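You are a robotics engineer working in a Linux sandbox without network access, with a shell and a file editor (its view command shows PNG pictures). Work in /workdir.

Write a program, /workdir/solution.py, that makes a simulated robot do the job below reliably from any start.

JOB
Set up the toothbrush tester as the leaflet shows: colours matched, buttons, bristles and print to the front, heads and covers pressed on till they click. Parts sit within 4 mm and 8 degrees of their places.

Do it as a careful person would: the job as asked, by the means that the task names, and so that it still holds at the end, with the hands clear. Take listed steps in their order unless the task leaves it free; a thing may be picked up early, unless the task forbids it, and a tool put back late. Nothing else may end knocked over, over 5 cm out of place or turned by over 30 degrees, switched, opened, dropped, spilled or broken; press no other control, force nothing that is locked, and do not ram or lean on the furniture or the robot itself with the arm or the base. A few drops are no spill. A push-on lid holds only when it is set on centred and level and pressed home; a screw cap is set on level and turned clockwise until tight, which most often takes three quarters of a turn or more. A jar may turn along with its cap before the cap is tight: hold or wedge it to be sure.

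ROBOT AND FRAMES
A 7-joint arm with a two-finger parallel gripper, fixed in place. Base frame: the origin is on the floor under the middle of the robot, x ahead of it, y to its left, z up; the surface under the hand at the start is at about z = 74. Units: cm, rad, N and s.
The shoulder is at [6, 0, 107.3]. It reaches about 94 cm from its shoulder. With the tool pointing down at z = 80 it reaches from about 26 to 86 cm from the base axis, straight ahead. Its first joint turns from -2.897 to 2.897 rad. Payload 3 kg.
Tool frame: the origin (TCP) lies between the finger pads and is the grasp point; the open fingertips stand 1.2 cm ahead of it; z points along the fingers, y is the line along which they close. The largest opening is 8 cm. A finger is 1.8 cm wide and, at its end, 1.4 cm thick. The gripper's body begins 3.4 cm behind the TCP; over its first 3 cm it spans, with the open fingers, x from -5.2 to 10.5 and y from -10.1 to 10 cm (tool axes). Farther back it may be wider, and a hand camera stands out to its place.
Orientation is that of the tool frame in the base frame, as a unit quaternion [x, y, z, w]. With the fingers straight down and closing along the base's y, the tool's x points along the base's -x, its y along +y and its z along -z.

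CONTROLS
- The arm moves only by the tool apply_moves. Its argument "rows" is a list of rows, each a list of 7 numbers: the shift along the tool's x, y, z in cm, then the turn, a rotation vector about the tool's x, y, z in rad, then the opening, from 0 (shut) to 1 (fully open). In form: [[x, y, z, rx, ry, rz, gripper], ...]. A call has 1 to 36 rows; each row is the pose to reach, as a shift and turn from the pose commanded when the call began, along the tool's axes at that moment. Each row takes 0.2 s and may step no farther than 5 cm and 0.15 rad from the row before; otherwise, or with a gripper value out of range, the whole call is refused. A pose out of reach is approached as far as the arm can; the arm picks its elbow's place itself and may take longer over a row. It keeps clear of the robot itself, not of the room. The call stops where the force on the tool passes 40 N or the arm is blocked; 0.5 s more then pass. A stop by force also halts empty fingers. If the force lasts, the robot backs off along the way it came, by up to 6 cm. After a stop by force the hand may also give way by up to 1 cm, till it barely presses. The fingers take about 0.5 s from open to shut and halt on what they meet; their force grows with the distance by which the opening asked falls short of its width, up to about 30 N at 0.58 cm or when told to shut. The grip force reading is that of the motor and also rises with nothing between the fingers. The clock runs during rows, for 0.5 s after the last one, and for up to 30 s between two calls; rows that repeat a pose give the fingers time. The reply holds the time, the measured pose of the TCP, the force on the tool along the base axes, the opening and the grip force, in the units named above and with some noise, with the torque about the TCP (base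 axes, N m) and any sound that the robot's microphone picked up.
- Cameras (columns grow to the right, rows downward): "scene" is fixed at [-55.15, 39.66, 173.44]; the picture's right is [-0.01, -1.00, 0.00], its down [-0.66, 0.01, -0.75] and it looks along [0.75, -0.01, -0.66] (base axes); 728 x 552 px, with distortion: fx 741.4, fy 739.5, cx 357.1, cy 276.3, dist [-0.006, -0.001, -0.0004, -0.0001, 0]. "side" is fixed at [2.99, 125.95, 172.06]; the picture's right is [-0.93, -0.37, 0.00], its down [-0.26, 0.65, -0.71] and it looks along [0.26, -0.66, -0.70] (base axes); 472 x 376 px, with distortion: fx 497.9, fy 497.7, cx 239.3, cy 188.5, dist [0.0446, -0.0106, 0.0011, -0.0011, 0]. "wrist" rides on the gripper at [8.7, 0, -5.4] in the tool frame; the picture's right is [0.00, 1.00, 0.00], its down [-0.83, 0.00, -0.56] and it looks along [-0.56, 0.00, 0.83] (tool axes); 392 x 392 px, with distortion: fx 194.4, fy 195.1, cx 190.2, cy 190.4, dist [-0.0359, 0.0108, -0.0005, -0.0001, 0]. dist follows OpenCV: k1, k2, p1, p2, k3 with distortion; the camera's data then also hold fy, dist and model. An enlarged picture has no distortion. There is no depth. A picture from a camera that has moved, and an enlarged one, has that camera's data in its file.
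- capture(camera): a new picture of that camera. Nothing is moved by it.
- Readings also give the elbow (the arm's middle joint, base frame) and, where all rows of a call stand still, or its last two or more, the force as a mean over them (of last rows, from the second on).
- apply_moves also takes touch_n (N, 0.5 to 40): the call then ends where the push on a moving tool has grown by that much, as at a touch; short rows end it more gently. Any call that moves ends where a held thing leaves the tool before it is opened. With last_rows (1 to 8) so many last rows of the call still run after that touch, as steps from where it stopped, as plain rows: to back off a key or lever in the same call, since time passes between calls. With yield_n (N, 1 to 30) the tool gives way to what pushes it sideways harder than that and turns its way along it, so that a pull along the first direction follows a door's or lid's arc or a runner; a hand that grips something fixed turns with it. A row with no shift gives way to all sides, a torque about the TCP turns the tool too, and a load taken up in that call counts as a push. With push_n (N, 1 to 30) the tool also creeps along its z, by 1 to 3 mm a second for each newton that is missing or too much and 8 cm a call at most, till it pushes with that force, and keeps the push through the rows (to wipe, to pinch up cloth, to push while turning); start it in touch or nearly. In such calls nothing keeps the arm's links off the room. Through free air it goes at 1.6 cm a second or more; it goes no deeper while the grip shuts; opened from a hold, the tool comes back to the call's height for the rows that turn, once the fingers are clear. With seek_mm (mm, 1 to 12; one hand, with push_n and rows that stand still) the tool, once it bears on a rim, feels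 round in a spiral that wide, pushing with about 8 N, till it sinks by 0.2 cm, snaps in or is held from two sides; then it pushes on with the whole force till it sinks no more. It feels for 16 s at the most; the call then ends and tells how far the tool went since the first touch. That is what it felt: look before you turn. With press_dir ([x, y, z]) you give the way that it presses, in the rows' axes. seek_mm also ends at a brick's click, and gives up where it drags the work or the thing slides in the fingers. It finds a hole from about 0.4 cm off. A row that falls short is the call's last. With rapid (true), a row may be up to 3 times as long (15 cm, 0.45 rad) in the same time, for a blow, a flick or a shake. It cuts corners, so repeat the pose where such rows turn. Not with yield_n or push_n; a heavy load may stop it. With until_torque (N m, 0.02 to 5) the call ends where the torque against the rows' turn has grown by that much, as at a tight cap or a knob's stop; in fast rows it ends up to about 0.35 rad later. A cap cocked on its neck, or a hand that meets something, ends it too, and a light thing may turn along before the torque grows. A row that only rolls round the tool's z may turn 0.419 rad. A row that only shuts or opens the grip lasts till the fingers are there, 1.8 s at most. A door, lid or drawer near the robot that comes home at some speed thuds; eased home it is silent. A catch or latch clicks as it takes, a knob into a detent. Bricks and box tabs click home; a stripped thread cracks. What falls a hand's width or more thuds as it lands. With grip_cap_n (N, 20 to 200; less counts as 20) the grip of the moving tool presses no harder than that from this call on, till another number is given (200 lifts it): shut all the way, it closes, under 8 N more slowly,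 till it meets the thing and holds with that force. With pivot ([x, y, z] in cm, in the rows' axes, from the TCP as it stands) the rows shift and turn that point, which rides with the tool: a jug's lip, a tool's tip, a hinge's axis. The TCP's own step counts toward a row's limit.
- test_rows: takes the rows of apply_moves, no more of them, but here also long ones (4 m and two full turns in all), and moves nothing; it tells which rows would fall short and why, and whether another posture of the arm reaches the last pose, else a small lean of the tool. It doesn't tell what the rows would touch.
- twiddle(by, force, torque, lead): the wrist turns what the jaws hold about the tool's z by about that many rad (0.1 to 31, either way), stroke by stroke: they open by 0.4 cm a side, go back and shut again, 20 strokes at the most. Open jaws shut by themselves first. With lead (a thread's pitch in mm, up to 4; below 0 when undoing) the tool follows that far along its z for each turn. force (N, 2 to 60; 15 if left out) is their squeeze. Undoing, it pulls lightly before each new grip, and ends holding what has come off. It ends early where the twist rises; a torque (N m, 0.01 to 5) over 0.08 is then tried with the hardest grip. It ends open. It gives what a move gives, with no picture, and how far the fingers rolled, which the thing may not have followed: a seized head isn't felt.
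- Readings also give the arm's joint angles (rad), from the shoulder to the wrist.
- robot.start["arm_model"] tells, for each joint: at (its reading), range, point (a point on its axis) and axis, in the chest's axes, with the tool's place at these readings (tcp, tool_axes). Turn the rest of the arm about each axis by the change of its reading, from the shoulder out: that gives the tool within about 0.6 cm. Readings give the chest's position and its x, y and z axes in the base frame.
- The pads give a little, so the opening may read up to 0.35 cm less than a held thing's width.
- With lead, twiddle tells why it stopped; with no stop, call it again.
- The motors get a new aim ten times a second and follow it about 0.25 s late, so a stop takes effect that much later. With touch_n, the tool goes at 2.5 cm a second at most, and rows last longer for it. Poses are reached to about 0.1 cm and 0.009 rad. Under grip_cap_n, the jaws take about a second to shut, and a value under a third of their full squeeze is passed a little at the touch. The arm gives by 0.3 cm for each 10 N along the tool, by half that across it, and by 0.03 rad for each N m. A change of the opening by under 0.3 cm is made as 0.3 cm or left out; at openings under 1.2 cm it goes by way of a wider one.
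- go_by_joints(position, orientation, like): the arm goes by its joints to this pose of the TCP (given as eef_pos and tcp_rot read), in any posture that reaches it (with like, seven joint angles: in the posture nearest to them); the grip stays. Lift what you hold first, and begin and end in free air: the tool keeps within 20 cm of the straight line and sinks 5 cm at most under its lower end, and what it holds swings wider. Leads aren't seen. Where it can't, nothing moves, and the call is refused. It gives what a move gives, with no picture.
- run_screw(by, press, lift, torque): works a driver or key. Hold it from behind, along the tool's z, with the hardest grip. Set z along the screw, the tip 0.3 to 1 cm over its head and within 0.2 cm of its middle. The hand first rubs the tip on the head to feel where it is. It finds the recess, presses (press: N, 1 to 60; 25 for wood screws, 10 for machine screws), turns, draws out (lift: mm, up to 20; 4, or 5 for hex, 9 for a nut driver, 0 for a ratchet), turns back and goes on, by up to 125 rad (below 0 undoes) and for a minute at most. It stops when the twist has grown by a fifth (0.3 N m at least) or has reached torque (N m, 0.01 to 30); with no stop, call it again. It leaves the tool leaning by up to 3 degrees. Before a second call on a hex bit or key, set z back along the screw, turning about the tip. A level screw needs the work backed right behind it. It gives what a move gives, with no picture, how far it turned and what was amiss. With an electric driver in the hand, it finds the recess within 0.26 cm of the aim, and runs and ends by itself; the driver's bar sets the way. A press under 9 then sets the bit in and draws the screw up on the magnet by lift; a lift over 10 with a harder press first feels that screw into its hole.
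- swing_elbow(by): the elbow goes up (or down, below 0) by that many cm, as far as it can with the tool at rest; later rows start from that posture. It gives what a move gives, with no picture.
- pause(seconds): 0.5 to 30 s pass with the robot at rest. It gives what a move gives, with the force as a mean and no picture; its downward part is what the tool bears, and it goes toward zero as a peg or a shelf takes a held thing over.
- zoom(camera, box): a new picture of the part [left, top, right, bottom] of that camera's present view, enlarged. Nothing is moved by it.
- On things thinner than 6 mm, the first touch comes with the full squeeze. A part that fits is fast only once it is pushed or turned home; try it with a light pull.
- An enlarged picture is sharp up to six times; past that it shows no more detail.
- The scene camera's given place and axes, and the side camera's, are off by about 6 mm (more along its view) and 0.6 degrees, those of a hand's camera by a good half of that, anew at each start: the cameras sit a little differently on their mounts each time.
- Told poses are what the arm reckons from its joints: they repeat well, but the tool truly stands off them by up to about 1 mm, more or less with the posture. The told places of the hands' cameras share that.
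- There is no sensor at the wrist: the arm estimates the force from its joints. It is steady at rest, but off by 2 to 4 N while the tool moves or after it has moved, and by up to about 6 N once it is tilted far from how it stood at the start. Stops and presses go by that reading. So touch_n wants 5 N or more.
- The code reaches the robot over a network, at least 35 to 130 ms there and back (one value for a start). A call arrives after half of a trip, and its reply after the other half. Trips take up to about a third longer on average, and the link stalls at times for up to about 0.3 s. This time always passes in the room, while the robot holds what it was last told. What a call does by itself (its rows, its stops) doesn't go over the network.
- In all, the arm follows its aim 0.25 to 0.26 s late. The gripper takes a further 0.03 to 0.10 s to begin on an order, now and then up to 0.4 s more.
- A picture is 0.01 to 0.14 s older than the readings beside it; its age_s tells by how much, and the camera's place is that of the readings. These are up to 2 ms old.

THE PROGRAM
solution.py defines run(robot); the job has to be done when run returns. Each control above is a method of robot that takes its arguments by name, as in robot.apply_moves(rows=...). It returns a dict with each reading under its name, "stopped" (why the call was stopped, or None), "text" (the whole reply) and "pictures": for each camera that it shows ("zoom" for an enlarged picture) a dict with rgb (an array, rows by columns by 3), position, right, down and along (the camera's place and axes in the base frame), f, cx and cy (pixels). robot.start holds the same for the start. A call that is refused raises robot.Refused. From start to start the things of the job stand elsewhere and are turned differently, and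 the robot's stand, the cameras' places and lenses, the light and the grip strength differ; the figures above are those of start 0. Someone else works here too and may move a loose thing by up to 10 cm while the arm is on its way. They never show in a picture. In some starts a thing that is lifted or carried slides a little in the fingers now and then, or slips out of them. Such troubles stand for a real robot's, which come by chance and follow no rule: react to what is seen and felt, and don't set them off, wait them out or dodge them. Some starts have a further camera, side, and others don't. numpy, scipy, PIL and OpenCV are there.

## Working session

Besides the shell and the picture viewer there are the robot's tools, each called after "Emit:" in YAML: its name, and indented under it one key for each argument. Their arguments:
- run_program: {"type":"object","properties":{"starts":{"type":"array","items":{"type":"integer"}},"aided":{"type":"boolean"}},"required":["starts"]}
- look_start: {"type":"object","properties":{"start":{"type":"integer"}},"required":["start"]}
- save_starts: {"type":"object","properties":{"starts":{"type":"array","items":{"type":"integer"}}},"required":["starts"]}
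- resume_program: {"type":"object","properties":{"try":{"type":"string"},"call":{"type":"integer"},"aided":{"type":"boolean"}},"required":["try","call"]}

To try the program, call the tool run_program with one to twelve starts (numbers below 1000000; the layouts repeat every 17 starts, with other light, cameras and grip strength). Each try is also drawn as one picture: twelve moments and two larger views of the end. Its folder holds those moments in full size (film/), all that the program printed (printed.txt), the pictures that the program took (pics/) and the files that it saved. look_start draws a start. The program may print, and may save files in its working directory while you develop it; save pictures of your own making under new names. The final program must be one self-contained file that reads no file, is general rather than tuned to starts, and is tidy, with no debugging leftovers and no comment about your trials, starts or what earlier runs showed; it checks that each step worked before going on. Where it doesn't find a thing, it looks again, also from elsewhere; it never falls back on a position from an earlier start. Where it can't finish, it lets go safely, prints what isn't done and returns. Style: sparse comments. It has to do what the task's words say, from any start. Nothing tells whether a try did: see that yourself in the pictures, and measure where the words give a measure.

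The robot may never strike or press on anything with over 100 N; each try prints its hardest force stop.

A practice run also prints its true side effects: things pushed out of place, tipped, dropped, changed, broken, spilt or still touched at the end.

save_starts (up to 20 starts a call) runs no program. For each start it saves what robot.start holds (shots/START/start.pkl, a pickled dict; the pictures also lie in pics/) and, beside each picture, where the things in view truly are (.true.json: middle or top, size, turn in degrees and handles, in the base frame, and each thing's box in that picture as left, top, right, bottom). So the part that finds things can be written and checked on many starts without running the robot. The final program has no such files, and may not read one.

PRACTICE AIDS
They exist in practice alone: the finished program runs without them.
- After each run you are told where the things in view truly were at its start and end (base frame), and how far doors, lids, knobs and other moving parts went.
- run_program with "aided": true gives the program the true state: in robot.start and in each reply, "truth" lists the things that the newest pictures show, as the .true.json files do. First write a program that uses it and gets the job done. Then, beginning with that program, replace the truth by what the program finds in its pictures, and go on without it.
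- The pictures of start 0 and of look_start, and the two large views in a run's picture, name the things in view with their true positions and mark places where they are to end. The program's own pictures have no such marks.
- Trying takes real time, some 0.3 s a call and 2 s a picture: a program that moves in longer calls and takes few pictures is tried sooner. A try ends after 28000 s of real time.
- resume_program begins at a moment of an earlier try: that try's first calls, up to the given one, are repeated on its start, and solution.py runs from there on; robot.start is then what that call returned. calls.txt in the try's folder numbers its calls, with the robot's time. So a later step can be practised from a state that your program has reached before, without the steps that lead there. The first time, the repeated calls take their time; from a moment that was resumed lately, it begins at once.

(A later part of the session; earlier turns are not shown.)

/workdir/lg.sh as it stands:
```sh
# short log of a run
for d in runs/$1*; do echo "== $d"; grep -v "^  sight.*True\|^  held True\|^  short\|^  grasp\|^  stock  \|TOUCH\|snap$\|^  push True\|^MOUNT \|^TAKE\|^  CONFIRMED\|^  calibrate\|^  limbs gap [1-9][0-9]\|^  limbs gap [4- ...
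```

```bash
cd /workdir; sh lg.sh 036_start349 175 62
```

```text
== runs/036_start349
PLAN [(3, 9), (7, 18), (11, 9)]
  stock pink cover err [0.52 0.56 0.05] yaw -25.1 tilt 0.0/0 share 1.00 v5
   [73] {} uv [-13.4 -13.4  10.9] F [0.6, 0.1, -0.2] op 0.0 in row 6: the held thing left the tool 
the cradle slipped out
SURVEY call 73
  stock cradle err [-0.82 -0.19  0.9 ] yaw -44.0 tilt 90.0/153; pink cover err [0.46 0.55 0.05] yaw -4.8 tilt 0.0/0 share 1.00 v25
  examined err [-0.07  0.05  0.02] yaw -0.0 tilt 153.5/153 up [ 0.    0.45 -0.9 ] uv [-15.4 -19.7   2.1] share 1.00 v28
SET_DOWN cradle call 113 t 211.3
  examined err [0.01 0.01 0.  ] yaw -0.1 tilt 90.1/90 up [ 0.  1. -0.] uv [-18.   -9.    2.5] share 1.00 v34
SET_DOWN cradle call 141 t 289.5
  examined err [-0.03  0.    0.  ] yaw 0.2 tilt 90.1/90 up [ 0.  1. -0.] uv [ 39.1 -11.9   2.5] share 1.00 v40
SET_DOWN cradle call 168 t 357.3
FORCED DROP teal handle h 9 at uv [-24.1  -7.5   9.2]
the teal handle slipped out
SURVEY call 247
  stock teal handle err [ 1.58 -1.04 -0.04] yaw 179.0 tilt 90.0/90; pink cover err [0.46 0.56 0.05] yaw -5.7 tilt 0.0/0 share 1.00 v71
  examined err [ 0.01 -0.03 -0.04] yaw 0.2 tilt 89.9/90 up [-0.06  1.    0.  ] uv [-22.3 -13.1   1.5] share 0.90 v74
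SET_DOWN teal handle call 283 t 572.0
FORCED DROP pink head h 18 at uv [ 0.2 -9.  19.9]
   [411] {} uv [  0.1 -10.2  26.5] F [-0.2, -0.8, -0.5] op 0.0  thud
the pink head slipped out
SURVEY call 412
  stock pink head err [0.5  0.41 0.1 ] yaw 175.0 tilt 90.0/94 share 1.00 v114
  examined err [-0.03  0.04 -0.04] yaw -0.3 tilt 94.5/94 up [ 0.01 -1.   -0.08] uv [  5.3 -12.4   0.9] share 0.96 v117
FREE pink head call 441 t 860.7
DRAG pink head call 441 t 860.7
   [447] {'push_n': 8} uv [  2.5 -12.6   2.6] F [-0.8, 0.5, 1.0] op 0.0 in row 3: the force on the tool passed its limit at 40 N (the readings are from after the stop) 
  examined err [-0.02  0.04 -0.04] yaw 0.2 tilt 94.5/94 up [ 0.01 -1.   -0.08] uv [  5.5 -12.4   0.9] share 0.97 v120
FREE pink head call 458 t 900.7
DRAG pink head call 458 t 900.7
   [464] {'push_n': 8} uv [  2.8 -12.5   2.7] F [-1.3, -0.7, 0.3] op 0.0 in row 2: the force on the tool passed its limit at 40 N (the readings are from after the stop) 
  examined err [ 0.03  0.04 -0.05] yaw 0.2 tilt 94.5/94 up [ 0.01 -1.   -0.08] uv [  5.7 -12.4   0.9] share 0.96 v123
FREE pink head call 475 t 943.0
DRAG pink head call 475 t 943.0
   !! pink brush head [23.4, -31.9, 74.7] 138.0 -> [27.6, -30.4, 74.8] 138.0 tilt 90 uv [  2.  -10.5   0.9]
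  examined err [-0.06  0.01 -0.04] yaw -0.3 tilt 94.5/94 up [ 0.01 -1.   -0.08] uv [  1.7 -10.6   0.9] share 0.93 v126
FREE pink head call 492 t 986.3
DRAG pink head call 492 t 986.3
   !! pink brush head [27.5, -30.4, 74.8] 139.0 -> [29.2, -26.5, 74.8] 139.0 tilt 90 uv [ -1.9 -12.1   0.9]
  examined err [ 0.01  0.02 -0.04] yaw 0.0 tilt 94.6/94 up [ 0.01 -1.   -0.08] uv [ -2.2 -12.2   0.9] share 0.97 v129
FREE pink head call 508 t 1024.6
DRAG pink head call 508 t 1024.6
   !! pink brush head [29.1, -26.5, 74.7] 138.0 -> [29.0, -22.7, 74.8] 139.0 tilt 89 uv [ -4.5 -14.9   0.9]
  examined err [ 0.01 -0.   -0.06] yaw 0.1 tilt 94.2/94 up [ 0.01 -1.   -0.07] uv [ -4.7 -14.5   0.9] share 0.97 v132
the hand does not get at the pink head
SURVEY call 525
  stock pink head err [0.9  0.12 2.75] yaw -138.0 tilt 0.0/94 share 1.00 v137
  examined err [ 0.01 -0.   -0.05] yaw 0.2 tilt 94.3/94 up [ 0.   -1.   -0.08] uv [ -4.7 -14.5   0.9] share 0.98 v140
FREE pink head call 553 t 1118.4
DRAG pink head call 553 t 1118.4
   [560] {'push_n': 8} uv [ -7.4 -14.7   2.6] F [-0.5, 0.8, -0.4] op 0.0 in row 2: the force on the tool passed its limit at 40 N (the readings are from after the stop) 
  examined err [-0.03 -0.01 -0.06] yaw -0.4 tilt 94.2/94 up [ 0.01 -1.   -0.07] uv [ -4.2 -14.5   0.9] share 0.96 v143
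FREE pink head call 571 t 1188.0
DRAG pink head call 571 t 1188.0
   !! pink brush head [28.9, -23.4, 74.7] 135.0 -> [29.0, -19.1, 74.8] 135.0 tilt 90 uv [ -7.  -17.5   0.9]
  examined err [-0.01  0.02 -0.05] yaw -0.2 tilt 94.5/94 up [ 0.   -1.   -0.08] uv [ -7.3 -17.5   0.9] share 0.96 v146
FREE pink head call 591 t 1264.7
DRAG pink head call 591 t 1264.7
   !! pink brush head [29.0, -19.1, 74.7] 135.0 -> [28.7, -17.0, 74.7] 40.0 tilt 91 uv [ -8.3 -19.1   0.8]
the camera does not get at the pink head
SURVEY call 599
  stock pink cover err [0.53 0.55 0.05] yaw -6.7 tilt 0.0/0 share 1.00 v151
```

```bash
cd /workdir; sh lg.sh 036_start351 165 24; sh lg.sh 036_start346 165 100 | sed -n '/card slipped/,$p' | head -32;  sh lg.sh 036_start347 165 100 | grep -A6 "FORCED DROP pink cover"
```

```text
== runs/036_start351
PLAN [(5, 9), (8, 0), (10, 9)]
FORCED DROP black handle h 9 at uv [-31.7   7.6  10.6]
the black handle slipped out
SURVEY call 159
  stock black handle err [ 0.2   0.83 -0.6 ] yaw 16.0 tilt 0.0/0 share 1.00 v55
FORCED DROP black head h 0 at uv [ 7.7 -1.1 21.5]
the black head slipped out
SURVEY call 290
  examined err [-0.05  0.05 -0.03] yaw 50.4 tilt 91.1/91 up [ 1.    0.02 -0.02] uv [  5.2 -11.2   0.8] share 0.97 v89
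SET_DOWN black head call 326 t 587.4
  examined err [-0.05  0.06 -0.03] yaw 3.2 tilt 91.1/91 up [ 1.    0.   -0.02] uv [-27.   -9.    0.8] share 0.98 v95
   [372] {} uv [ 8.5 -1.2 21.3] F [-0.6, 1.0, -3.2] op 0.0 in row 4: the held thing left the tool thud
the black head is not in its place
SURVEY call 386
  stock black head err [ 1.74  1.36 -0.25] yaw -105.0 tilt 0.0/95 share 1.00 v110
the black head is not where it seemed to be
SURVEY call 414
  stock black head err [-37.58   6.24  -2.16] yaw -15.0 tilt 74.5/95 share 1.00 v118
the black head is not where it seemed to be
SURVEY call 443
  stock black head err [-37.59   3.21  -1.99] yaw 75.0 tilt 106.0/95 share 1.00 v126
the black head is not where it seemed to be
SURVEY call 473
  examined err [ 0.07  0.01 -0.11] yaw -0.4 tilt 94.9/95 up [-0.03 -1.   -0.08] uv [ 4.3 -2.8  3.7] share 0.80 v137
```

```bash
cd /workdir; sed -n '/^TAKE black head call/,$p' runs/036_start351/out.txt | sed -n '8,48p' | cut -c1-185; echo; sh lg.sh 036_start346 165 100 | head -45 | cut -c1-165; sh lg.sh 036_start347 165 100 | head -20
```

```text
the black head slipped out
SURVEY call 290
  stock  share 1.00 v86
TAKE black head call 308 t 547.3
  examined err [-0.05  0.05 -0.03] yaw 50.4 tilt 91.1/91 up [ 1.    0.02 -0.02] uv [  5.2 -11.2   0.8] share 0.97 v89
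  sight black head True err [-0.07  0.03 -0.03] yaw 50.4 tilt 91.1/91 share 1.00 v90
  grasp [0.94 0.02 4.92] yaw -179 lean 1.74 opening 1.11 share 1.00 v90
  held True op 1.11 slip [-0.03  0.23 -0.04] [-0.43  0.27  5.16] err [-0.04 -0.03  0.  ] yaw 35.2 tilt 90.8/91 share 0.99 v91
SET_DOWN black head call 326 t 587.4
  held True op 1.11 slip [-0.04  0.23 -0.03] [-0.42  0.34  5.23] err [-0.06 -0.06 -0.04] yaw 31.7 tilt 90.8/91 share 0.98 v92
   [332] {'touch_n': 7} uv [-26.4 -10.4   1.6] F [0.4, 0.4, -0.1] op 1.11 in row 17: TOUCH 
TAKE black head call 335 t 610.3
  examined err [-0.05  0.06 -0.03] yaw 3.2 tilt 91.1/91 up [ 1.    0.   -0.02] uv [-27.   -9.    0.8] share 0.98 v95
  sight black head True err [-0.04  0.07 -0.03] yaw 3.1 tilt 91.1/91 share 0.97 v96
  limbs gap 13.8 dev 8.5 q [ 1.64  0.58 -0.29  2.39 -0.6  -0.13  0.88]
  grasp [0.98 0.   4.85] yaw -180 lean 1.29 opening 0.82 share 0.98 v96
  held True op 0.82 slip [-0.01  0.04 -0.  ] [0.19 0.19 0.58] err [-0.05  0.06 -0.01] yaw 52.0 tilt 91.0/91 share 0.99 v97
MOUNT black head call 354 t 643.2
  held True op 0.82 slip [ 0.08  0.09 -0.26] [ 0.44 -9.6  -0.81] err [0.01 0.15 0.45] yaw -0.7 tilt 83.2/73 share 0.85 v98
  held True op 0.82 slip [ 0.09  0.08 -0.26] [ 0.47 -9.63 -0.85] err [ 0.47 -0.26 -0.12] yaw -1.1 tilt 0.4/10 share 0.99 v99
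  sight black handle True err [ 0.03 -0.01  0.07] yaw -0.0 tilt 0.0/0 share 0.70 v100
  held True op 0.82 slip [ 0.1   0.08 -0.25] [ 0.48 -9.65 -1.  ] err [ 0.47 -0.21 -0.05] yaw -0.5 tilt 0.6/10 share 0.95 v101
   [372] {} uv [ 8.5 -1.2 21.3] F [-0.6, 1.0, -3.2] op 0.0 in row 4: the held thing left the tool thud
  push True F [-0.6  1.  -3.2] short -1.04 
  sight black head True err [ 4.04 -1.08 17.31] yaw -29.2 tilt 0.2/95 share 0.52 v102
the black head is not in its place
SURVEY call 386
  stock black head err [ 1.74  1.36 -0.25] yaw -105.0 tilt 0.0/95 share 1.00 v110
TAKE black head call 404 t 756.0
the black head is not where it seemed to be
SURVEY call 414
  stock black head err [-37.58   6.24  -2.16] yaw -15.0 tilt 74.5/95 share 1.00 v118
TAKE black head call 432 t 805.6
the black head is not where it seemed to be
SURVEY call 443
  stock black head err [-37.59   3.21  -1.99] yaw 75.0 tilt 106.0/95 share 1.00 v126
TAKE black head call 462 t 857.8
the black head is not where it seemed to be
SURVEY call 473
  stock  share 1.00 v134
TAKE black head call 491 t 909.0

== runs/036_start346
PLAN [(3, 5), (8, 9), (11, 9)]
  sight cradle False err [ 0.57 -8.03 -0.  ] yaw 1.0 tilt 0.0/0 share 0.09 v12
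the cradle is not where it seemed to be
SURVEY call 50
FORCED DROP teal handle h 5 at uv [-30.9   7.8   5.1]
the teal handle slipped out
SURVEY call 144
FORCED DROP black head h 9 at uv [  7.8 -10.   11.6]
the black head slipped out
SURVEY call 315
FORCED DROP black cover h 9 at uv [ 7.8 -9.9  9.4]
the black cover slipped out
SURVEY call 447
  examined err [-0.06 -0.04  0.06] yaw 0.6 tilt 90.0/90 up [-0.01  1.   -0.  ] uv [ 8.  -9.1  0.9] share 0.85 v132
FREE black cover call 476 t 848.3
DRAG black cover call 476 t 848.3
   !! black head cover [39.1, 35.0, 74.9] -175.0 -> [36.0, 32.0, 74.9] 41.0 tilt 90 uv [  7.9 -13.4   0.9]
  examined err [-0.09 -0.04  0.06] yaw -0.4 tilt 90.2/90 up [-0.01  1.   -0.  ] uv [  7.9 -13.4   0.9] share 0.88 v135
SET_DOWN black cover call 499 t 933.4
  examined err [-0.04 -0.03  0.06] yaw -0.0 tilt 90.2/90 up [-0.02  1.   -0.  ] uv [-24.1 -11.9   0.9] share 0.95 v141
SET_DOWN black cover call 525 t 1016.9
  held False op 0.3 slip [0. 0. 0.] [0. 0. 0.] err [-1.39  1.05 -0.09] yaw 0.5 tilt 0.3/0 share 0.49 v160
  held False op 0.3 slip [0. 0. 0.] [0. 0. 0.] err [-1.51 -0.92  0.  ] yaw -0.1 tilt 0.0/0 share 0.54 v161
  held False op 0.3 slip [-0.  0. -0.] [0. 0. 0.] err [-1.47 -0.96  0.07] yaw 0.4 tilt 0.2/0 share 0.38 v162
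  held False op 0.3 slip [-0.  0. -0.] [0. 0. 0.] err [-1.29  1.26  0.3 ] yaw 0.2 tilt 7.6/7 share 0.35 v163
  held False op 0.3 slip [-0.  0. -0.] [0. 0. 0.] err [-1.3   1.27  0.3 ] yaw -0.4 tilt 7.2/7 share 0.34 v165
  held False op 0.3 slip [-0.  0. -0.] [0. 0. 0.] err [-1.39  1.31  0.43] yaw -0.5 tilt 7.0/6 share 0.30 v167
  held False op 0.3 slip [-0.  0. -0.] [0. 0. 0.] err [-1.65  1.56  0.94] yaw -0.3 tilt 7.6/2 share 0.40 v169
the card did not find the slot
SURVEY call 625
  stock card err [ 1.39  1.28 -2.07] yaw -0.0 tilt 66.7/74 share 1.00 v174
  held False op 0.3 slip [-0.  0. -0.] [0. 0. 0.] err [ 1.39  1.28 -2.07] yaw -0.0 tilt 66.7/74 share 0.40 v175
  held False op 0.3 slip [-0.  0. -0.] [0. 0. 0.] err [-2.35 -1.31  0.9 ] yaw -0.1 tilt 0.1/8 share 0.39 v176
  held False op 0.3 slip [-0.  0.  0.] [0. 0. 0.] err [-1.51 -0.86  0.02] yaw -0.1 tilt 0.0/0 share 0.40 v177
  held False op 0.3 slip [-0.  0.  0.] [0. 0. 0.] err [-1.16  1.22  0.18] yaw -0.1 tilt 7.3/7 share 0.39 v178
  held False op 0.3 slip [-0.  0.  0.] [0. 0. 0.] err [-1.28  1.15  0.25] yaw -0.0 tilt 7.4/7 share 0.36 v180
  held False op 0.3 slip [-0.  0.  0.] [0. 0. 0.] err [-1.28  1.3   0.35] yaw -0.5 tilt 7.4/6 share 0.34 v182
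  held False op 0.3 slip [-0.  0.  0.] [0. 0. 0.] err [-1.47  1.42  0.64] yaw -0.4 tilt 7.6/5 share 0.36 v184
the card did not find the slot
SURVEY call 680
  stock card err [ 1.16  1.17 -2.03] yaw -0.1 tilt 67.3/74 share 1.00 v189
  held False op 0.3 slip [-0.  0.  0.] [0. 0. 0.] err [ 1.16  1.17 -2.03] yaw -0.1 tilt 67.3/74 share 0.41 v190
  held False op 0.3 slip [-0.  0.  0.] [0. 0. 0.] err [-2.12 -1.28  0.79] yaw -0.1 tilt 0.1/7 share 0.41 v191
  held False op 0.3 slip [0. 0. 0.] [0. 0. 0.] err [-1.48 -0.85  0.06] yaw 0.2 tilt 0.2/0 share 0.37 v192
== runs/036_start347
PLAN [(5, 9), (7, 18), (10, 0)]
FORCED DROP black handle h 9 at uv [-34.   10.8  10.6]
the black handle slipped out
SURVEY call 160
  stock black handle err [-0.    0.85 -0.6 ] yaw 48.0 tilt 0.0/0; pink cover err [-0.51  0.32  0.05] yaw -16.4 tilt 0.0/0 share 1.00 v57
FORCED DROP pink head h 18 at uv [ -0.1 -10.2  19.7]
   [258] {} uv [ -0.1 -10.2  26.4] F [-0.4, -1.5, -1.4] op 0.0  thud
the pink head slipped out
SURVEY call 258
  stock pink head err [-0.7  -0.05  0.1 ] yaw -174.0 tilt 90.0/94 share 1.00 v81
  examined err [-0.01 -0.02 -0.06] yaw -0.1 tilt 94.2/94 up [ 0.01 -1.   -0.07] uv [ 5.8 -7.8  0.8] share 0.85 v84
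FREE pink head call 286 t 498.9
DRAG pink head call 286 t 498.9
  examined err [-0.03 -0.01  0.05] yaw 0.3 tilt 90.9/91 up [-0.57 -0.82 -0.02] uv [ 6.2 -8.6  0.8] share 0.90 v87
FREE pink head call 300 t 536.1
DRAG pink head call 300 t 536.1
  examined err [-0.02 -0.    0.06] yaw 0.4 tilt 90.7/91 up [-0.57 -0.82 -0.01] uv [ 6.2 -8.6  0.9] share 0.91 v90
FREE pink head call 314 t 572.8
DRAG pink head call 314 t 572.8
```

```bash
cd /workdir; ls; wc -l src/*; cat mk.sh; cat runs/036_start346/out.txt | cut -c1-200 | head -120
```

```text
cal0.py
cal1.py
cal2.py
col.py
dev.py
ed.py
ends.py
exp.py
expc.py
layouts.pkl
ld.py
lg.sh
lib0.py
m0.npy
meas.py
meas2.py
mk.sh
mont.py
pics
ref.py
rg.py
rs.py
runs
seq.py
sf.py
shots
showlog.py
solution.py
src
src_final1.txt
src_old1
src_old10
src_old2
src_old3
src_old4
src_old5
src_old6
src_old7
src_old8
src_old9
st.py
start0
t.py
t2.py
tc.py
th.py
th2.py
tk.py
tm.py
tp.py
tpa.sh
ts.py
tsv.py
v
x1.py
x2.py
x3.py
x4.py
x5.py
x6.py
x7.py
xd.py
xd1.py
xd2.py
xd3.py
xd4.py
xd5.py
   121 src/1_geo.py
   125 src/2_shapes.py
   208 src/3_see.py
   343 src/4_find.py
   150 src/5_arm.py
    66 src/6_eye.py
   383 src/7_plan.py
   621 src/8_job.py
  2017 total
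cd /workdir; cat src/*.py dev.py $1 > solution.py; python -m pyflakes solution.py 2>/dev/null | grep -v "redefinition\|imported but"; python -c "import ast;ast.parse(open('/workdir/solution.py').read())"
PLAN [(3, 5), (8, 9), (11, 9)]
  calibrate 0.26 [-0.23  0.04  0.55] [0.43 0.02 0.02] err [-0.06  0.    0.06] yaw 0.0 tilt 0.0/0 
  stock  share 0.98 v5
TAKE cradle call 40 t 66.9
  sight cradle False err [ 0.57 -8.03 -0.  ] yaw 1.0 tilt 0.0/0 share 0.09 v12
the cradle is not where it seemed to be
SURVEY call 50
  stock  share 0.99 v20
TAKE cradle call 68 t 119.8
  sight cradle True err [ 0.   -0.07  0.  ] yaw 0.2 tilt 0.0/0 share 1.00 v21
  grasp [0.   0.09 2.57] yaw 90 lean 0.00 opening 3.91 share 1.00 v21
  held True op 3.91 slip [ 0.    0.04 -0.  ] [ 0.17 -0.06 -0.17] err [ 0.04 -0.1   0.03] yaw 0.2 tilt 0.1/0 share 0.88 v22
MOUNT cradle call 78 t 144.9
  held True op 3.91 slip [ 0.02  0.05 -0.  ] [ 0.12 -0.01 -0.15] err [-0.02  0.05 -0.03] yaw 0.1 tilt 0.3/0 share 0.91 v23
  sight plinth True err [-0.05  0.05  0.11] yaw -0.2 tilt 0.0/0 share 0.84 v24
  held True op 3.91 slip [ 0.03  0.05 -0.01] [ 0.12 -0.01 -0.19] err [-0.01 -0.   -0.02] yaw 0.6 tilt 0.2/0 share 0.97 v25
  sight plinth True err [-0.09  0.    0.14] yaw 0.1 tilt 0.0/0 share 0.89 v26
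  held True op 3.91 slip [ 0.03  0.05 -0.02] [ 0.21 -0.07 -0.25] err [-0.04  0.02  0.05] yaw 0.2 tilt 0.2/0 share 0.97 v27
  push True F [-3.2 -3.9  9.8] short 0.07 
  sight cradle True err [-0.04 -0.05 -0.  ] yaw 0.0 tilt 0.1/0 share 1.00 v28
  CONFIRMED cradle err [-0.04 -0.05 -0.  ] yaw 0.0 tilt 0.1/0 share 1.00 v28
TAKE cradle call 93 t 168.9
  sight cradle True err [-0.09  0.04  0.  ] yaw -0.1 tilt 0.0/0 share 1.00 v29
  grasp [-0.    0.01  2.54] yaw -90 lean 0.25 opening 3.91 share 1.00 v29
  held True op 3.91 slip [ 0.02  0.04 -0.  ] [ 0.1  -0.03 -0.1 ] err [-0.01 -0.04  0.03] yaw -0.2 tilt 0.1/0 share 0.81 v30
MOUNT cradle call 102 t 183.2
  held True op 3.91 slip [ 0.03  0.05 -0.01] [ 0.13 -0.01 -0.13] err [-0.03  0.03 -0.  ] yaw 0.1 tilt 0.3/0 share 0.97 v31
  sight plinth True err [-0.08 -0.03  0.13] yaw 0.0 tilt 0.0/0 share 0.93 v32
  held True op 3.91 slip [ 0.04  0.05 -0.02] [ 0.12 -0.06 -0.2 ] err [-0.06  0.01 -0.  ] yaw 0.2 tilt 0.3/0 share 1.00 v33
  sight plinth True err [-0.08  0.02  0.12] yaw 0.2 tilt 0.0/0 share 0.85 v34
   [111] {'touch_n': 11} uv [ 0.1 -1.1  4.9] F [0.3, -0.1, 0.4] op 3.91 in row 13: TOUCH 
  push True F [ 0.3 -0.1  0.4] short 0.06 
  sight cradle True err [-0.07 -0.    0.02] yaw 0.1 tilt 0.0/0 share 1.00 v35
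  CONFIRMED cradle err [-0.07 -0.    0.02] yaw 0.1 tilt 0.0/0 share 1.00 v35
TAKE cradle call 115 t 200.0
  sight cradle True err [0.01 0.06 0.  ] yaw -0.4 tilt 0.0/0 share 1.00 v36
  grasp [-0.    0.04  2.3 ] yaw -90 lean 0.00 opening 3.91 share 1.00 v36
  held True op 3.91 slip [ 0.01  0.05 -0.01] [ 0.1  -0.13 -0.03] err [-0.08 -0.02 -0.03] yaw 0.6 tilt 0.0/0 share 0.92 v37
MOUNT cradle call 124 t 214.6
  held True op 3.91 slip [ 0.02  0.05 -0.02] [ 0.15 -0.08 -0.  ] err [-0.02  0.06 -0.02] yaw 0.3 tilt 0.3/0 share 0.89 v38
  sight plinth True err [-0.14  0.03  0.14] yaw 0.3 tilt 0.0/0 share 0.88 v39
  held True op 3.91 slip [ 0.03  0.05 -0.03] [ 0.15 -0.17  0.01] err [-0.1   0.06  0.03] yaw 0.3 tilt 0.3/0 share 0.93 v40
  sight plinth True err [-0.16  0.02  0.16] yaw 0.1 tilt 0.0/0 share 0.97 v41
   [133] {'touch_n': 11} uv [ 7.8 -1.1  4.6] F [-0.6, -0.4, 1.1] op 3.91 in row 13: TOUCH 
  push True F [-0.6 -0.4  1.1] short 0.00 
  sight cradle True err [-0.04  0.02  0.02] yaw 0.1 tilt 0.1/0 share 1.00 v42
  CONFIRMED cradle err [-0.04  0.02  0.02] yaw 0.1 tilt 0.1/0 share 1.00 v42
TAKE teal handle call 137 t 233.2
  sight teal handle True err [0.04 0.04 0.  ] yaw 0.7 tilt 0.0/0 share 0.94 v43
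FORCED DROP teal handle h 5 at uv [-30.9   7.8   5.1]
  grasp [-0.    0.05 12.  ] yaw -90 lean 0.01 opening 0.0 share 0.94 v43
the teal handle slipped out
SURVEY call 144
  stock  share 0.99 v48
TAKE teal handle call 164 t 279.5
  examined err [ 0.   -0.07 -0.  ] yaw 0.2 tilt 0.1/0 up [0. 0. 1.] uv [-30.9   7.8   8. ] share 0.92 v51
  sight teal handle True err [ 0.   -0.03 -0.  ] yaw 0.4 tilt 0.1/0 share 0.94 v52
  grasp [-0.    0.02 12.  ] yaw -90 lean 0.01 opening 2.3 share 0.94 v52
  held True op 2.3 slip [-0.01  0.04 -0.02] [0.18 0.09 0.14] err [-0.02 -0.03 -0.01] yaw 0.5 tilt 0.4/0 share 0.98 v53
MOUNT teal handle call 183 t 327.7
  held True op 2.3 slip [-0.02  0.05 -0.02] [0.2  0.12 0.14] err [-0.    0.06 -0.02] yaw -0.2 tilt 0.0/0 share 0.99 v54
  sight cradle True err [-0.02 -0.03  0.  ] yaw 0.0 tilt 0.1/0 share 1.00 v55
  held True op 2.3 slip [-0.02  0.05 -0.02] [0.2  0.17 0.15] err [-0.02  0.01  0.05] yaw 0.4 tilt 0.0/0 share 0.98 v56
  sight cradle True err [-0.03 -0.02  0.  ] yaw 0.0 tilt 0.1/0 share 1.00 v57
  held True op 2.3 slip [-0.02  0.04 -0.02] [0.18 0.18 0.14] err [-0.02  0.04 -0.01] yaw -0.2 tilt 0.2/0 share 0.98 v58
  push True F [-1.7 -1.9  8.9] short -0.01 
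  sight teal handle True err [ 0.01 -0.03 -0.02] yaw -0.1 tilt 0.1/0 share 0.93 v59
  CONFIRMED teal handle err [ 0.01 -0.03 -0.02] yaw -0.1 tilt 0.1/0 share 0.93 v59
TAKE pink handle call 196 t 344.3
  sight pink handle True err [ 0.02 -0.02  0.  ] yaw 0.6 tilt 0.0/0 share 0.97 v60
  grasp [-0.    0.03 12.03] yaw -90 lean 0.00 opening 2.3 share 0.97 v60
  held True op 2.3 slip [-0.    0.04 -0.03] [ 0.31  0.13 -0.08] err [ 0.03  0.04 -0.  ] yaw 0.6 tilt 0.4/0 share 0.98 v61
MOUNT pink handle call 204 t 358.2
  held True op 2.3 slip [-0.01  0.05 -0.02] [ 0.31  0.13 -0.18] err [-0.03 -0.04  0.03] yaw -0.0 tilt 0.2/0 share 1.00 v62
  sight cradle True err [-0.1  -0.03  0.02] yaw 0.1 tilt 0.0/0 share 1.00 v63
  held True op 2.3 slip [-0.    0.04 -0.02] [ 0.23  0.2  -0.1 ] err [-0.01  0.04  0.01] yaw 0.2 tilt 0.1/0 share 0.96 v64
  sight cradle True err [-0.11 -0.04  0.02] yaw 0.1 tilt 0.0/0 share 1.00 v65
  held True op 2.3 slip [ 0.01  0.05 -0.03] [ 0.25  0.28 -0.18] err [-0.06  0.03  0.02] yaw 0.3 tilt 0.0/0 share 0.98 v66
  push True F [-1.5 -1.4  9.1] short -0.01 
  sight pink handle True err [-0.06  0.06  0.02] yaw 0.4 tilt 0.0/0 share 0.96 v67
  CONFIRMED pink handle err [-0.06  0.06  0.02] yaw 0.4 tilt 0.0/0 share 0.96 v67
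TAKE black handle call 218 t 379.6
  sight black handle True err [ 0. -0. -0.] yaw 0.6 tilt 0.0/0 share 0.80 v68
  grasp [ 0.   -0.01 12.03] yaw -90 lean 0.24 opening 2.3 share 0.80 v68
  held True op 2.3 slip [-0.02  0.05 -0.02] [ 0.2   0.02 -0.71] err [0.   0.01 0.02] yaw 1.2 tilt 0.3/0 share 0.96 v69
MOUNT black handle call 226 t 395.2
  held True op 2.3 slip [-0.02  0.05 -0.02] [ 0.23 -0.01 -0.46] err [-0.07  0.02 -0.02] yaw 0.8 tilt 0.2/0 share 0.92 v70
  sight cradle True err [-0.04  0.04  0.02] yaw 0.1 tilt 0.1/0 share 1.00 v71
  held True op 2.3 slip [-0.02  0.05 -0.02] [ 0.28  0.02 -0.34] err [-0.05 -0.    0.06] yaw 0.2 tilt 0.3/0 share 0.93 v72
  sight cradle True err [-0.03  0.02  0.02] yaw 0.1 tilt 0.1/0 share 1.00 v73
  held True op 2.3 slip [-0.02  0.05 -0.02] [ 0.3   0.02 -0.2 ] err [-0.    0.07  0.02] yaw 0.6 tilt 0.1/0 share 0.93 v74
  push True F [-0.5 -1.1  6.2] short -0.00 
  sight black handle True err [ 0.03  0.08 -0.02] yaw 0.4 tilt 0.1/0 share 0.94 v75
  CONFIRMED black handle err [ 0.03  0.08 -0.02] yaw 0.4 tilt 0.1/0 share 0.94 v75
TAKE teal head call 241 t 418.7
  sight teal head True err [-0.09  0.1  -0.04] yaw 0.1 tilt 0.0/0 share 0.96 v76
  grasp [-0.    0.07  4.99] yaw -90 lean 0.00 opening 0.8 share 0.96 v76
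  held True op 0.8 slip [ 0.05  0.06 -0.05] [ 0.99 -0.06  0.27] err [-0.06 -0.01  0.09] yaw -0.1 tilt 0.9/1 share 0.98 v77
MOUNT teal head call 249 t 433.7
  held True op 0.8 slip [ 0.06  0.05 -0.05] [ 0.66 -0.1   0.04] err [-0.03 -0.02  0.05] yaw 0.1 tilt 0.6/0 share 0.94 v78
  held True op 0.8 slip [ 0.06  0.05 -0.05] [ 0.45 -0.12 -0.05] err [-0.02  0.01  0.03] yaw 0.3 tilt 0.1/0 share 0.94 v79
  sight teal handle True err [ 0.05 -0.03 -0.03] yaw -0.1 tilt 0.0/0 share 0.92 v80
   [262] {'touch_n': 11} uv [-7.7 -0.9 23. ] F [-0.5, -1.2, 2.1] op 0.8 in row 21: TOUCH 
   [267] {} uv [-7.7 -0.9 22.4] F [-0.7, -1.1, 11.8] op 0.8  snap
  push True F [-0.7 -1.1 11.8] short 0.05 
  sight teal head True err [-0.03  0.05  0.  ] yaw 0.3 tilt 0.7/0 share 0.90 v81
  CONFIRMED teal head err [-0.03  0.05  0.  ] yaw 0.3 tilt 0.7/0 share 0.90 v81
TAKE pink head call 271 t 472.8
  sight pink head True err [-0.07  0.06 -0.04] yaw -0.2 tilt 0.0/0 share 0.99 v82
  limbs gap 9.3 dev 1.4 q [ 0.65  0.43 -0.13  2.3   0.12  0.42 -0.81]
  grasp [ 0.   -0.05  4.93] yaw -90 lean 0.01 opening 0.82 share 0.99 v82
  held True op 0.82 slip [ 0.08  0.02 -0.08] [-1.1  -0.05 -0.28] err [-0.08  0.    0.05] yaw -0.1 tilt 1.0/1 share 0.97 v83
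MOUNT pink head call 280 t 490.5
  held True op 0.8 slip [ 0.08  0.03 -0.08] [-0.91  0.   -0.15] err [-0.01 -0.01  0.06] yaw 0.3 tilt 1.1/1 share 0.96 v84
  held True op 0.8 slip [ 0.08  0.04 -0.08] [-0.76 -0.02 -0.3 ] err [-0.07 -0.04  0.04] yaw -0.4 tilt 0.4/0 share 0.98 v85
  sight pink handle True err [-0.06  0.05  0.02] yaw 0.4 tilt 0.0/0 share 0.97 v86
   [293] {'touch_n': 11} uv [ 0.1 -1.  22.8] F [-0.5, -1.4, 3.2] op 0.8 in row 21: TOUCH 
   [298] {} uv [ 0.1 -1.  22.4] F [-1.4, -0.4, 10.4] op 0.8  snap
  push True F [-1.4 -0.4 10.4] short 0.03 
  sight pink head True err [-0.04 -0.02  0.02] yaw -0.2 tilt 0.6/0 share 0.89 v87
```

```bash
cd /workdir; grep -n "card" runs/036_start346/out.txt | cut -c1-200 | head -60; sed -n '/TAKE card/,$p' runs/036_start346/out.txt | cut -c1-220 | head -70
```

```text
217:TAKE card call 570 t 1102.0
219:  sight card True err [-0.63  0.44 -0.05] yaw 0.3 tilt 0.1/0 share 0.99 v157
220:  sight card True err [-1.11  0.85 -0.05] yaw 0.3 tilt 0.1/0 share 0.96 v158
221:  sight card True err [-1.39  1.05 -0.05] yaw 0.2 tilt 0.1/0 share 0.90 v159
224:SET_DOWN card call 590 t 1162.6
227:REGRIP card call 597 t 1189.0
230:MOUNT_CARD card call 602 t 1199.1
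242:the card did not find the slot
244:  stock card err [ 1.39  1.28 -2.07] yaw -0.0 tilt 66.7/74 share 1.00 v174
246:SET_DOWN card call 645 t 1326.6
249:REGRIP card call 653 t 1349.8
251:MOUNT_CARD card call 658 t 1357.6
263:the card did not find the slot
265:  stock card err [ 1.16  1.17 -2.03] yaw -0.1 tilt 67.3/74 share 1.00 v189
267:SET_DOWN card call 699 t 1482.6
270:REGRIP card call 707 t 1506.5
272:MOUNT_CARD card call 712 t 1514.3
284:the card did not find the slot
286:  stock card err [ 1.34  1.25 -1.98] yaw -0.3 tilt 67.0/74 share 1.00 v204
288:SET_DOWN card call 753 t 1639.6
291:REGRIP card call 761 t 1664.4
293:MOUNT_CARD card call 766 t 1672.0
305:the card did not find the slot
307:  stock card err [ 1.32  1.27 -2.  ] yaw -0.1 tilt 67.2/75 share 1.00 v219
309:SET_DOWN card call 807 t 1797.0
312:REGRIP card call 815 t 1820.9
314:MOUNT_CARD card call 820 t 1828.5
326:the card did not find the slot
328:  stock card err [ 1.33  1.31 -2.07] yaw -0.7 tilt 67.0/75 share 1.00 v234
329:SET_DOWN card call 860 t 1954.3
332:   !! back card [16.1, 55.9, 81.0] 30.0 -> [19.1, 50.0, 75.9] 38.0 tilt 90 uv [-16.8 -12.5   2. ]
333:not done: card
TAKE card call 570 t 1102.0
  examined err [-0.06  0.06 -0.05] yaw 0.2 tilt 0.1/0 up [0. 0. 1.] uv [31.3  7.2  7.3] share 1.00 v156
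  sight card True err [-0.63  0.44 -0.05] yaw 0.3 tilt 0.1/0 share 0.99 v157
  sight card True err [-1.11  0.85 -0.05] yaw 0.3 tilt 0.1/0 share 0.96 v158
  sight card True err [-1.39  1.05 -0.05] yaw 0.2 tilt 0.1/0 share 0.90 v159
  grasp [ 8.99  0.   13.  ] yaw 0 lean 0.00 opening 0.3 share 1.00 v159
  held False op 0.3 slip [0. 0. 0.] [0. 0. 0.] err [-1.39  1.05 -0.09] yaw 0.5 tilt 0.3/0 share 0.49 v160
SET_DOWN card call 590 t 1162.6
  held False op 0.3 slip [0. 0. 0.] [0. 0. 0.] err [-1.51 -0.92  0.  ] yaw -0.1 tilt 0.0/0 share 0.54 v161
   [597] {'touch_n': 7} uv [-21.7  -3.3  12.9] F [-0.2, -0.3, 1.4] op 0.3 in row 18: TOUCH 
REGRIP card call 597 t 1189.0
  limbs gap 6.4 dev 1.6 q [ 0.98  1.05  0.26  1.06  0.33  1.84 -2.51]
  held False op 0.3 slip [-0.  0. -0.] [0. 0. 0.] err [-1.47 -0.96  0.07] yaw 0.4 tilt 0.2/0 share 0.38 v162
MOUNT_CARD card call 602 t 1199.1
  held False op 0.3 slip [-0.  0. -0.] [0. 0. 0.] err [-1.29  1.26  0.3 ] yaw 0.2 tilt 7.6/7 share 0.35 v163
  sight plinth True err [-0.15 -0.03  0.07] yaw -0.1 tilt 0.0/0 share 1.00 v164
  held False op 0.3 slip [-0.  0. -0.] [0. 0. 0.] err [-1.3   1.27  0.3 ] yaw -0.4 tilt 7.2/7 share 0.34 v165
  sight plinth True err [-0.14 -0.03  0.07] yaw -0.0 tilt 0.0/0 share 0.93 v166
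   [613] {'touch_n': 6} uv [ 9.5  4.6 16.3] F [1.6, -0.6, 0.5] op 0.3 in row 16: TOUCH 
  held False op 0.3 slip [-0.  0. -0.] [0. 0. 0.] err [-1.39  1.31  0.43] yaw -0.5 tilt 7.0/6 share 0.30 v167
  sight plinth True err [-0.13 -0.06  0.1 ] yaw -0.0 tilt 0.0/0 share 0.96 v168
   [618] {'touch_n': 6} uv [ 9.5  4.6 16.3] F [2.1, -1.2, -1.3] op 0.3 in row 12: TOUCH 
  held False op 0.3 slip [-0.  0. -0.] [0. 0. 0.] err [-1.65  1.56  0.94] yaw -0.3 tilt 7.6/2 share 0.40 v169
  sight plinth True err [-0.13 -0.05  0.09] yaw -0.0 tilt 0.0/0 share 0.99 v170
   [623] {'touch_n': 6} uv [ 9.5  4.6 16.2] F [0.6, 0.3, -0.4] op 0.3 in row 14: TOUCH 
the card did not find the slot
SURVEY call 625
  stock card err [ 1.39  1.28 -2.07] yaw -0.0 tilt 66.7/74 share 1.00 v174
  held False op 0.3 slip [-0.  0. -0.] [0. 0. 0.] err [ 1.39  1.28 -2.07] yaw -0.0 tilt 66.7/74 share 0.40 v175
SET_DOWN card call 645 t 1326.6
  held False op 0.3 slip [-0.  0. -0.] [0. 0. 0.] err [-2.35 -1.31  0.9 ] yaw -0.1 tilt 0.1/8 share 0.39 v176
   [653] {'touch_n': 7} uv [-21.7  -3.4  13. ] F [1.3, -0.2, 1.4] op 0.3 in row 16: TOUCH 
REGRIP card call 653 t 1349.8
  held False op 0.3 slip [-0.  0.  0.] [0. 0. 0.] err [-1.51 -0.86  0.02] yaw -0.1 tilt 0.0/0 share 0.40 v177
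MOUNT_CARD card call 658 t 1357.6
  held False op 0.3 slip [-0.  0.  0.] [0. 0. 0.] err [-1.16  1.22  0.18] yaw -0.1 tilt 7.3/7 share 0.39 v178
  sight plinth True err [-0.12 -0.05  0.06] yaw -0.1 tilt 0.0/0 share 1.00 v179
  held False op 0.3 slip [-0.  0.  0.] [0. 0. 0.] err [-1.28  1.15  0.25] yaw -0.0 tilt 7.4/7 share 0.36 v180
  sight plinth True err [-0.14 -0.03  0.08] yaw -0.0 tilt 0.0/0 share 0.96 v181
   [668] {'touch_n': 6} uv [ 9.6  4.7 16.2] F [2.0, -0.9, -0.3] op 0.3 in row 17: TOUCH 
  held False op 0.3 slip [-0.  0.  0.] [0. 0. 0.] err [-1.28  1.3   0.35] yaw -0.5 tilt 7.4/6 share 0.34 v182
  sight plinth True err [-0.12 -0.06  0.08] yaw -0.0 tilt 0.0/0 share 0.97 v183
   [673] {'touch_n': 6} uv [ 9.6  4.5 16.2] F [1.5, -0.3, -0.3] op 0.3 in row 11: TOUCH 
  held False op 0.3 slip [-0.  0.  0.] [0. 0. 0.] err [-1.47  1.42  0.64] yaw -0.4 tilt 7.6/5 share 0.36 v184
  sight plinth True err [-0.14 -0.06  0.11] yaw -0.0 tilt 0.0/0 share 1.00 v185
   [678] {'touch_n': 6} uv [ 9.5  4.6 16.1] F [0.2, -1.6, -0.4] op 0.3 in row 13: TOUCH 
the card did not find the slot
SURVEY call 680
  stock card err [ 1.16  1.17 -2.03] yaw -0.1 tilt 67.3/74 share 1.00 v189
  held False op 0.3 slip [-0.  0.  0.] [0. 0. 0.] err [ 1.16  1.17 -2.03] yaw -0.1 tilt 67.3/74 share 0.41 v190
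SET_DOWN card call 699 t 1482.6
  held False op 0.3 slip [-0.  0.  0.] [0. 0. 0.] err [-2.12 -1.28  0.79] yaw -0.1 tilt 0.1/7 share 0.41 v191
   [707] {'touch_n': 7} uv [-21.7  -3.3  13. ] F [1.1, -1.7, 1.5] op 0.3 in row 17: TOUCH 
REGRIP card call 707 t 1506.5
  held False op 0.3 slip [0. 0. 0.] [0. 0. 0.] err [-1.48 -0.85  0.06] yaw 0.2 tilt 0.2/0 share 0.37 v192
MOUNT_CARD card call 712 t 1514.3
  held False op 0.3 slip [0. 0. 0.] [0. 0. 0.] err [-1.24  1.19  0.21] yaw 0.2 tilt 7.3/7 share 0.40 v193
  sight plinth True err [-0.13 -0.08  0.06] yaw -0.1 tilt 0.0/0 share 1.00 v194
  held False op 0.3 slip [0. 0. 0.] [0. 0. 0.] err [-1.24  1.18  0.31] yaw -0.3 tilt 7.5/7 share 0.36 v195
  sight plinth True err [-0.14 -0.04  0.09] yaw -0.0 tilt 0.0/0 share 0.93 v196
   [722] {'touch_n': 6} uv [ 9.6  4.6 16.3] F [0.5, -1.8, 0.0] op 0.3 in row 16: TOUCH 
  held False op 0.3 slip [0. 0. 0.] [0. 0. 0.] err [-1.25  1.2   0.37] yaw 0.1 tilt 7.2/6 share 0.36 v197
  sight plinth True err [-0.15 -0.06  0.07] yaw -0.0 tilt 0.0/0 share 0.99 v198
   [727] {'touch_n': 6} uv [ 9.7  4.7 16.3] F [1.8, -0.3, -0.8] op 0.3 in row 13: TOUCH 
  held False op 0.3 slip [0. 0. 0.] [0. 0. 0.] err [-1.48  1.54  0.82] yaw -0.1 tilt 7.4/3 share 0.31 v199
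  sight plinth True err [-0.12 -0.06  0.1 ] yaw 0.0 tilt 0.0/0 share 1.00 v200
   [732] {'touch_n': 6} uv [ 9.6  4.5 16.2] F [1.4, 0.1, 0.0] op 0.3 in row 13: TOUCH 
the card did not find the slot
SURVEY call 734
  stock card err [ 1.34  1.25 -1.98] yaw -0.3 tilt 67.0/74 share 1.00 v204
```

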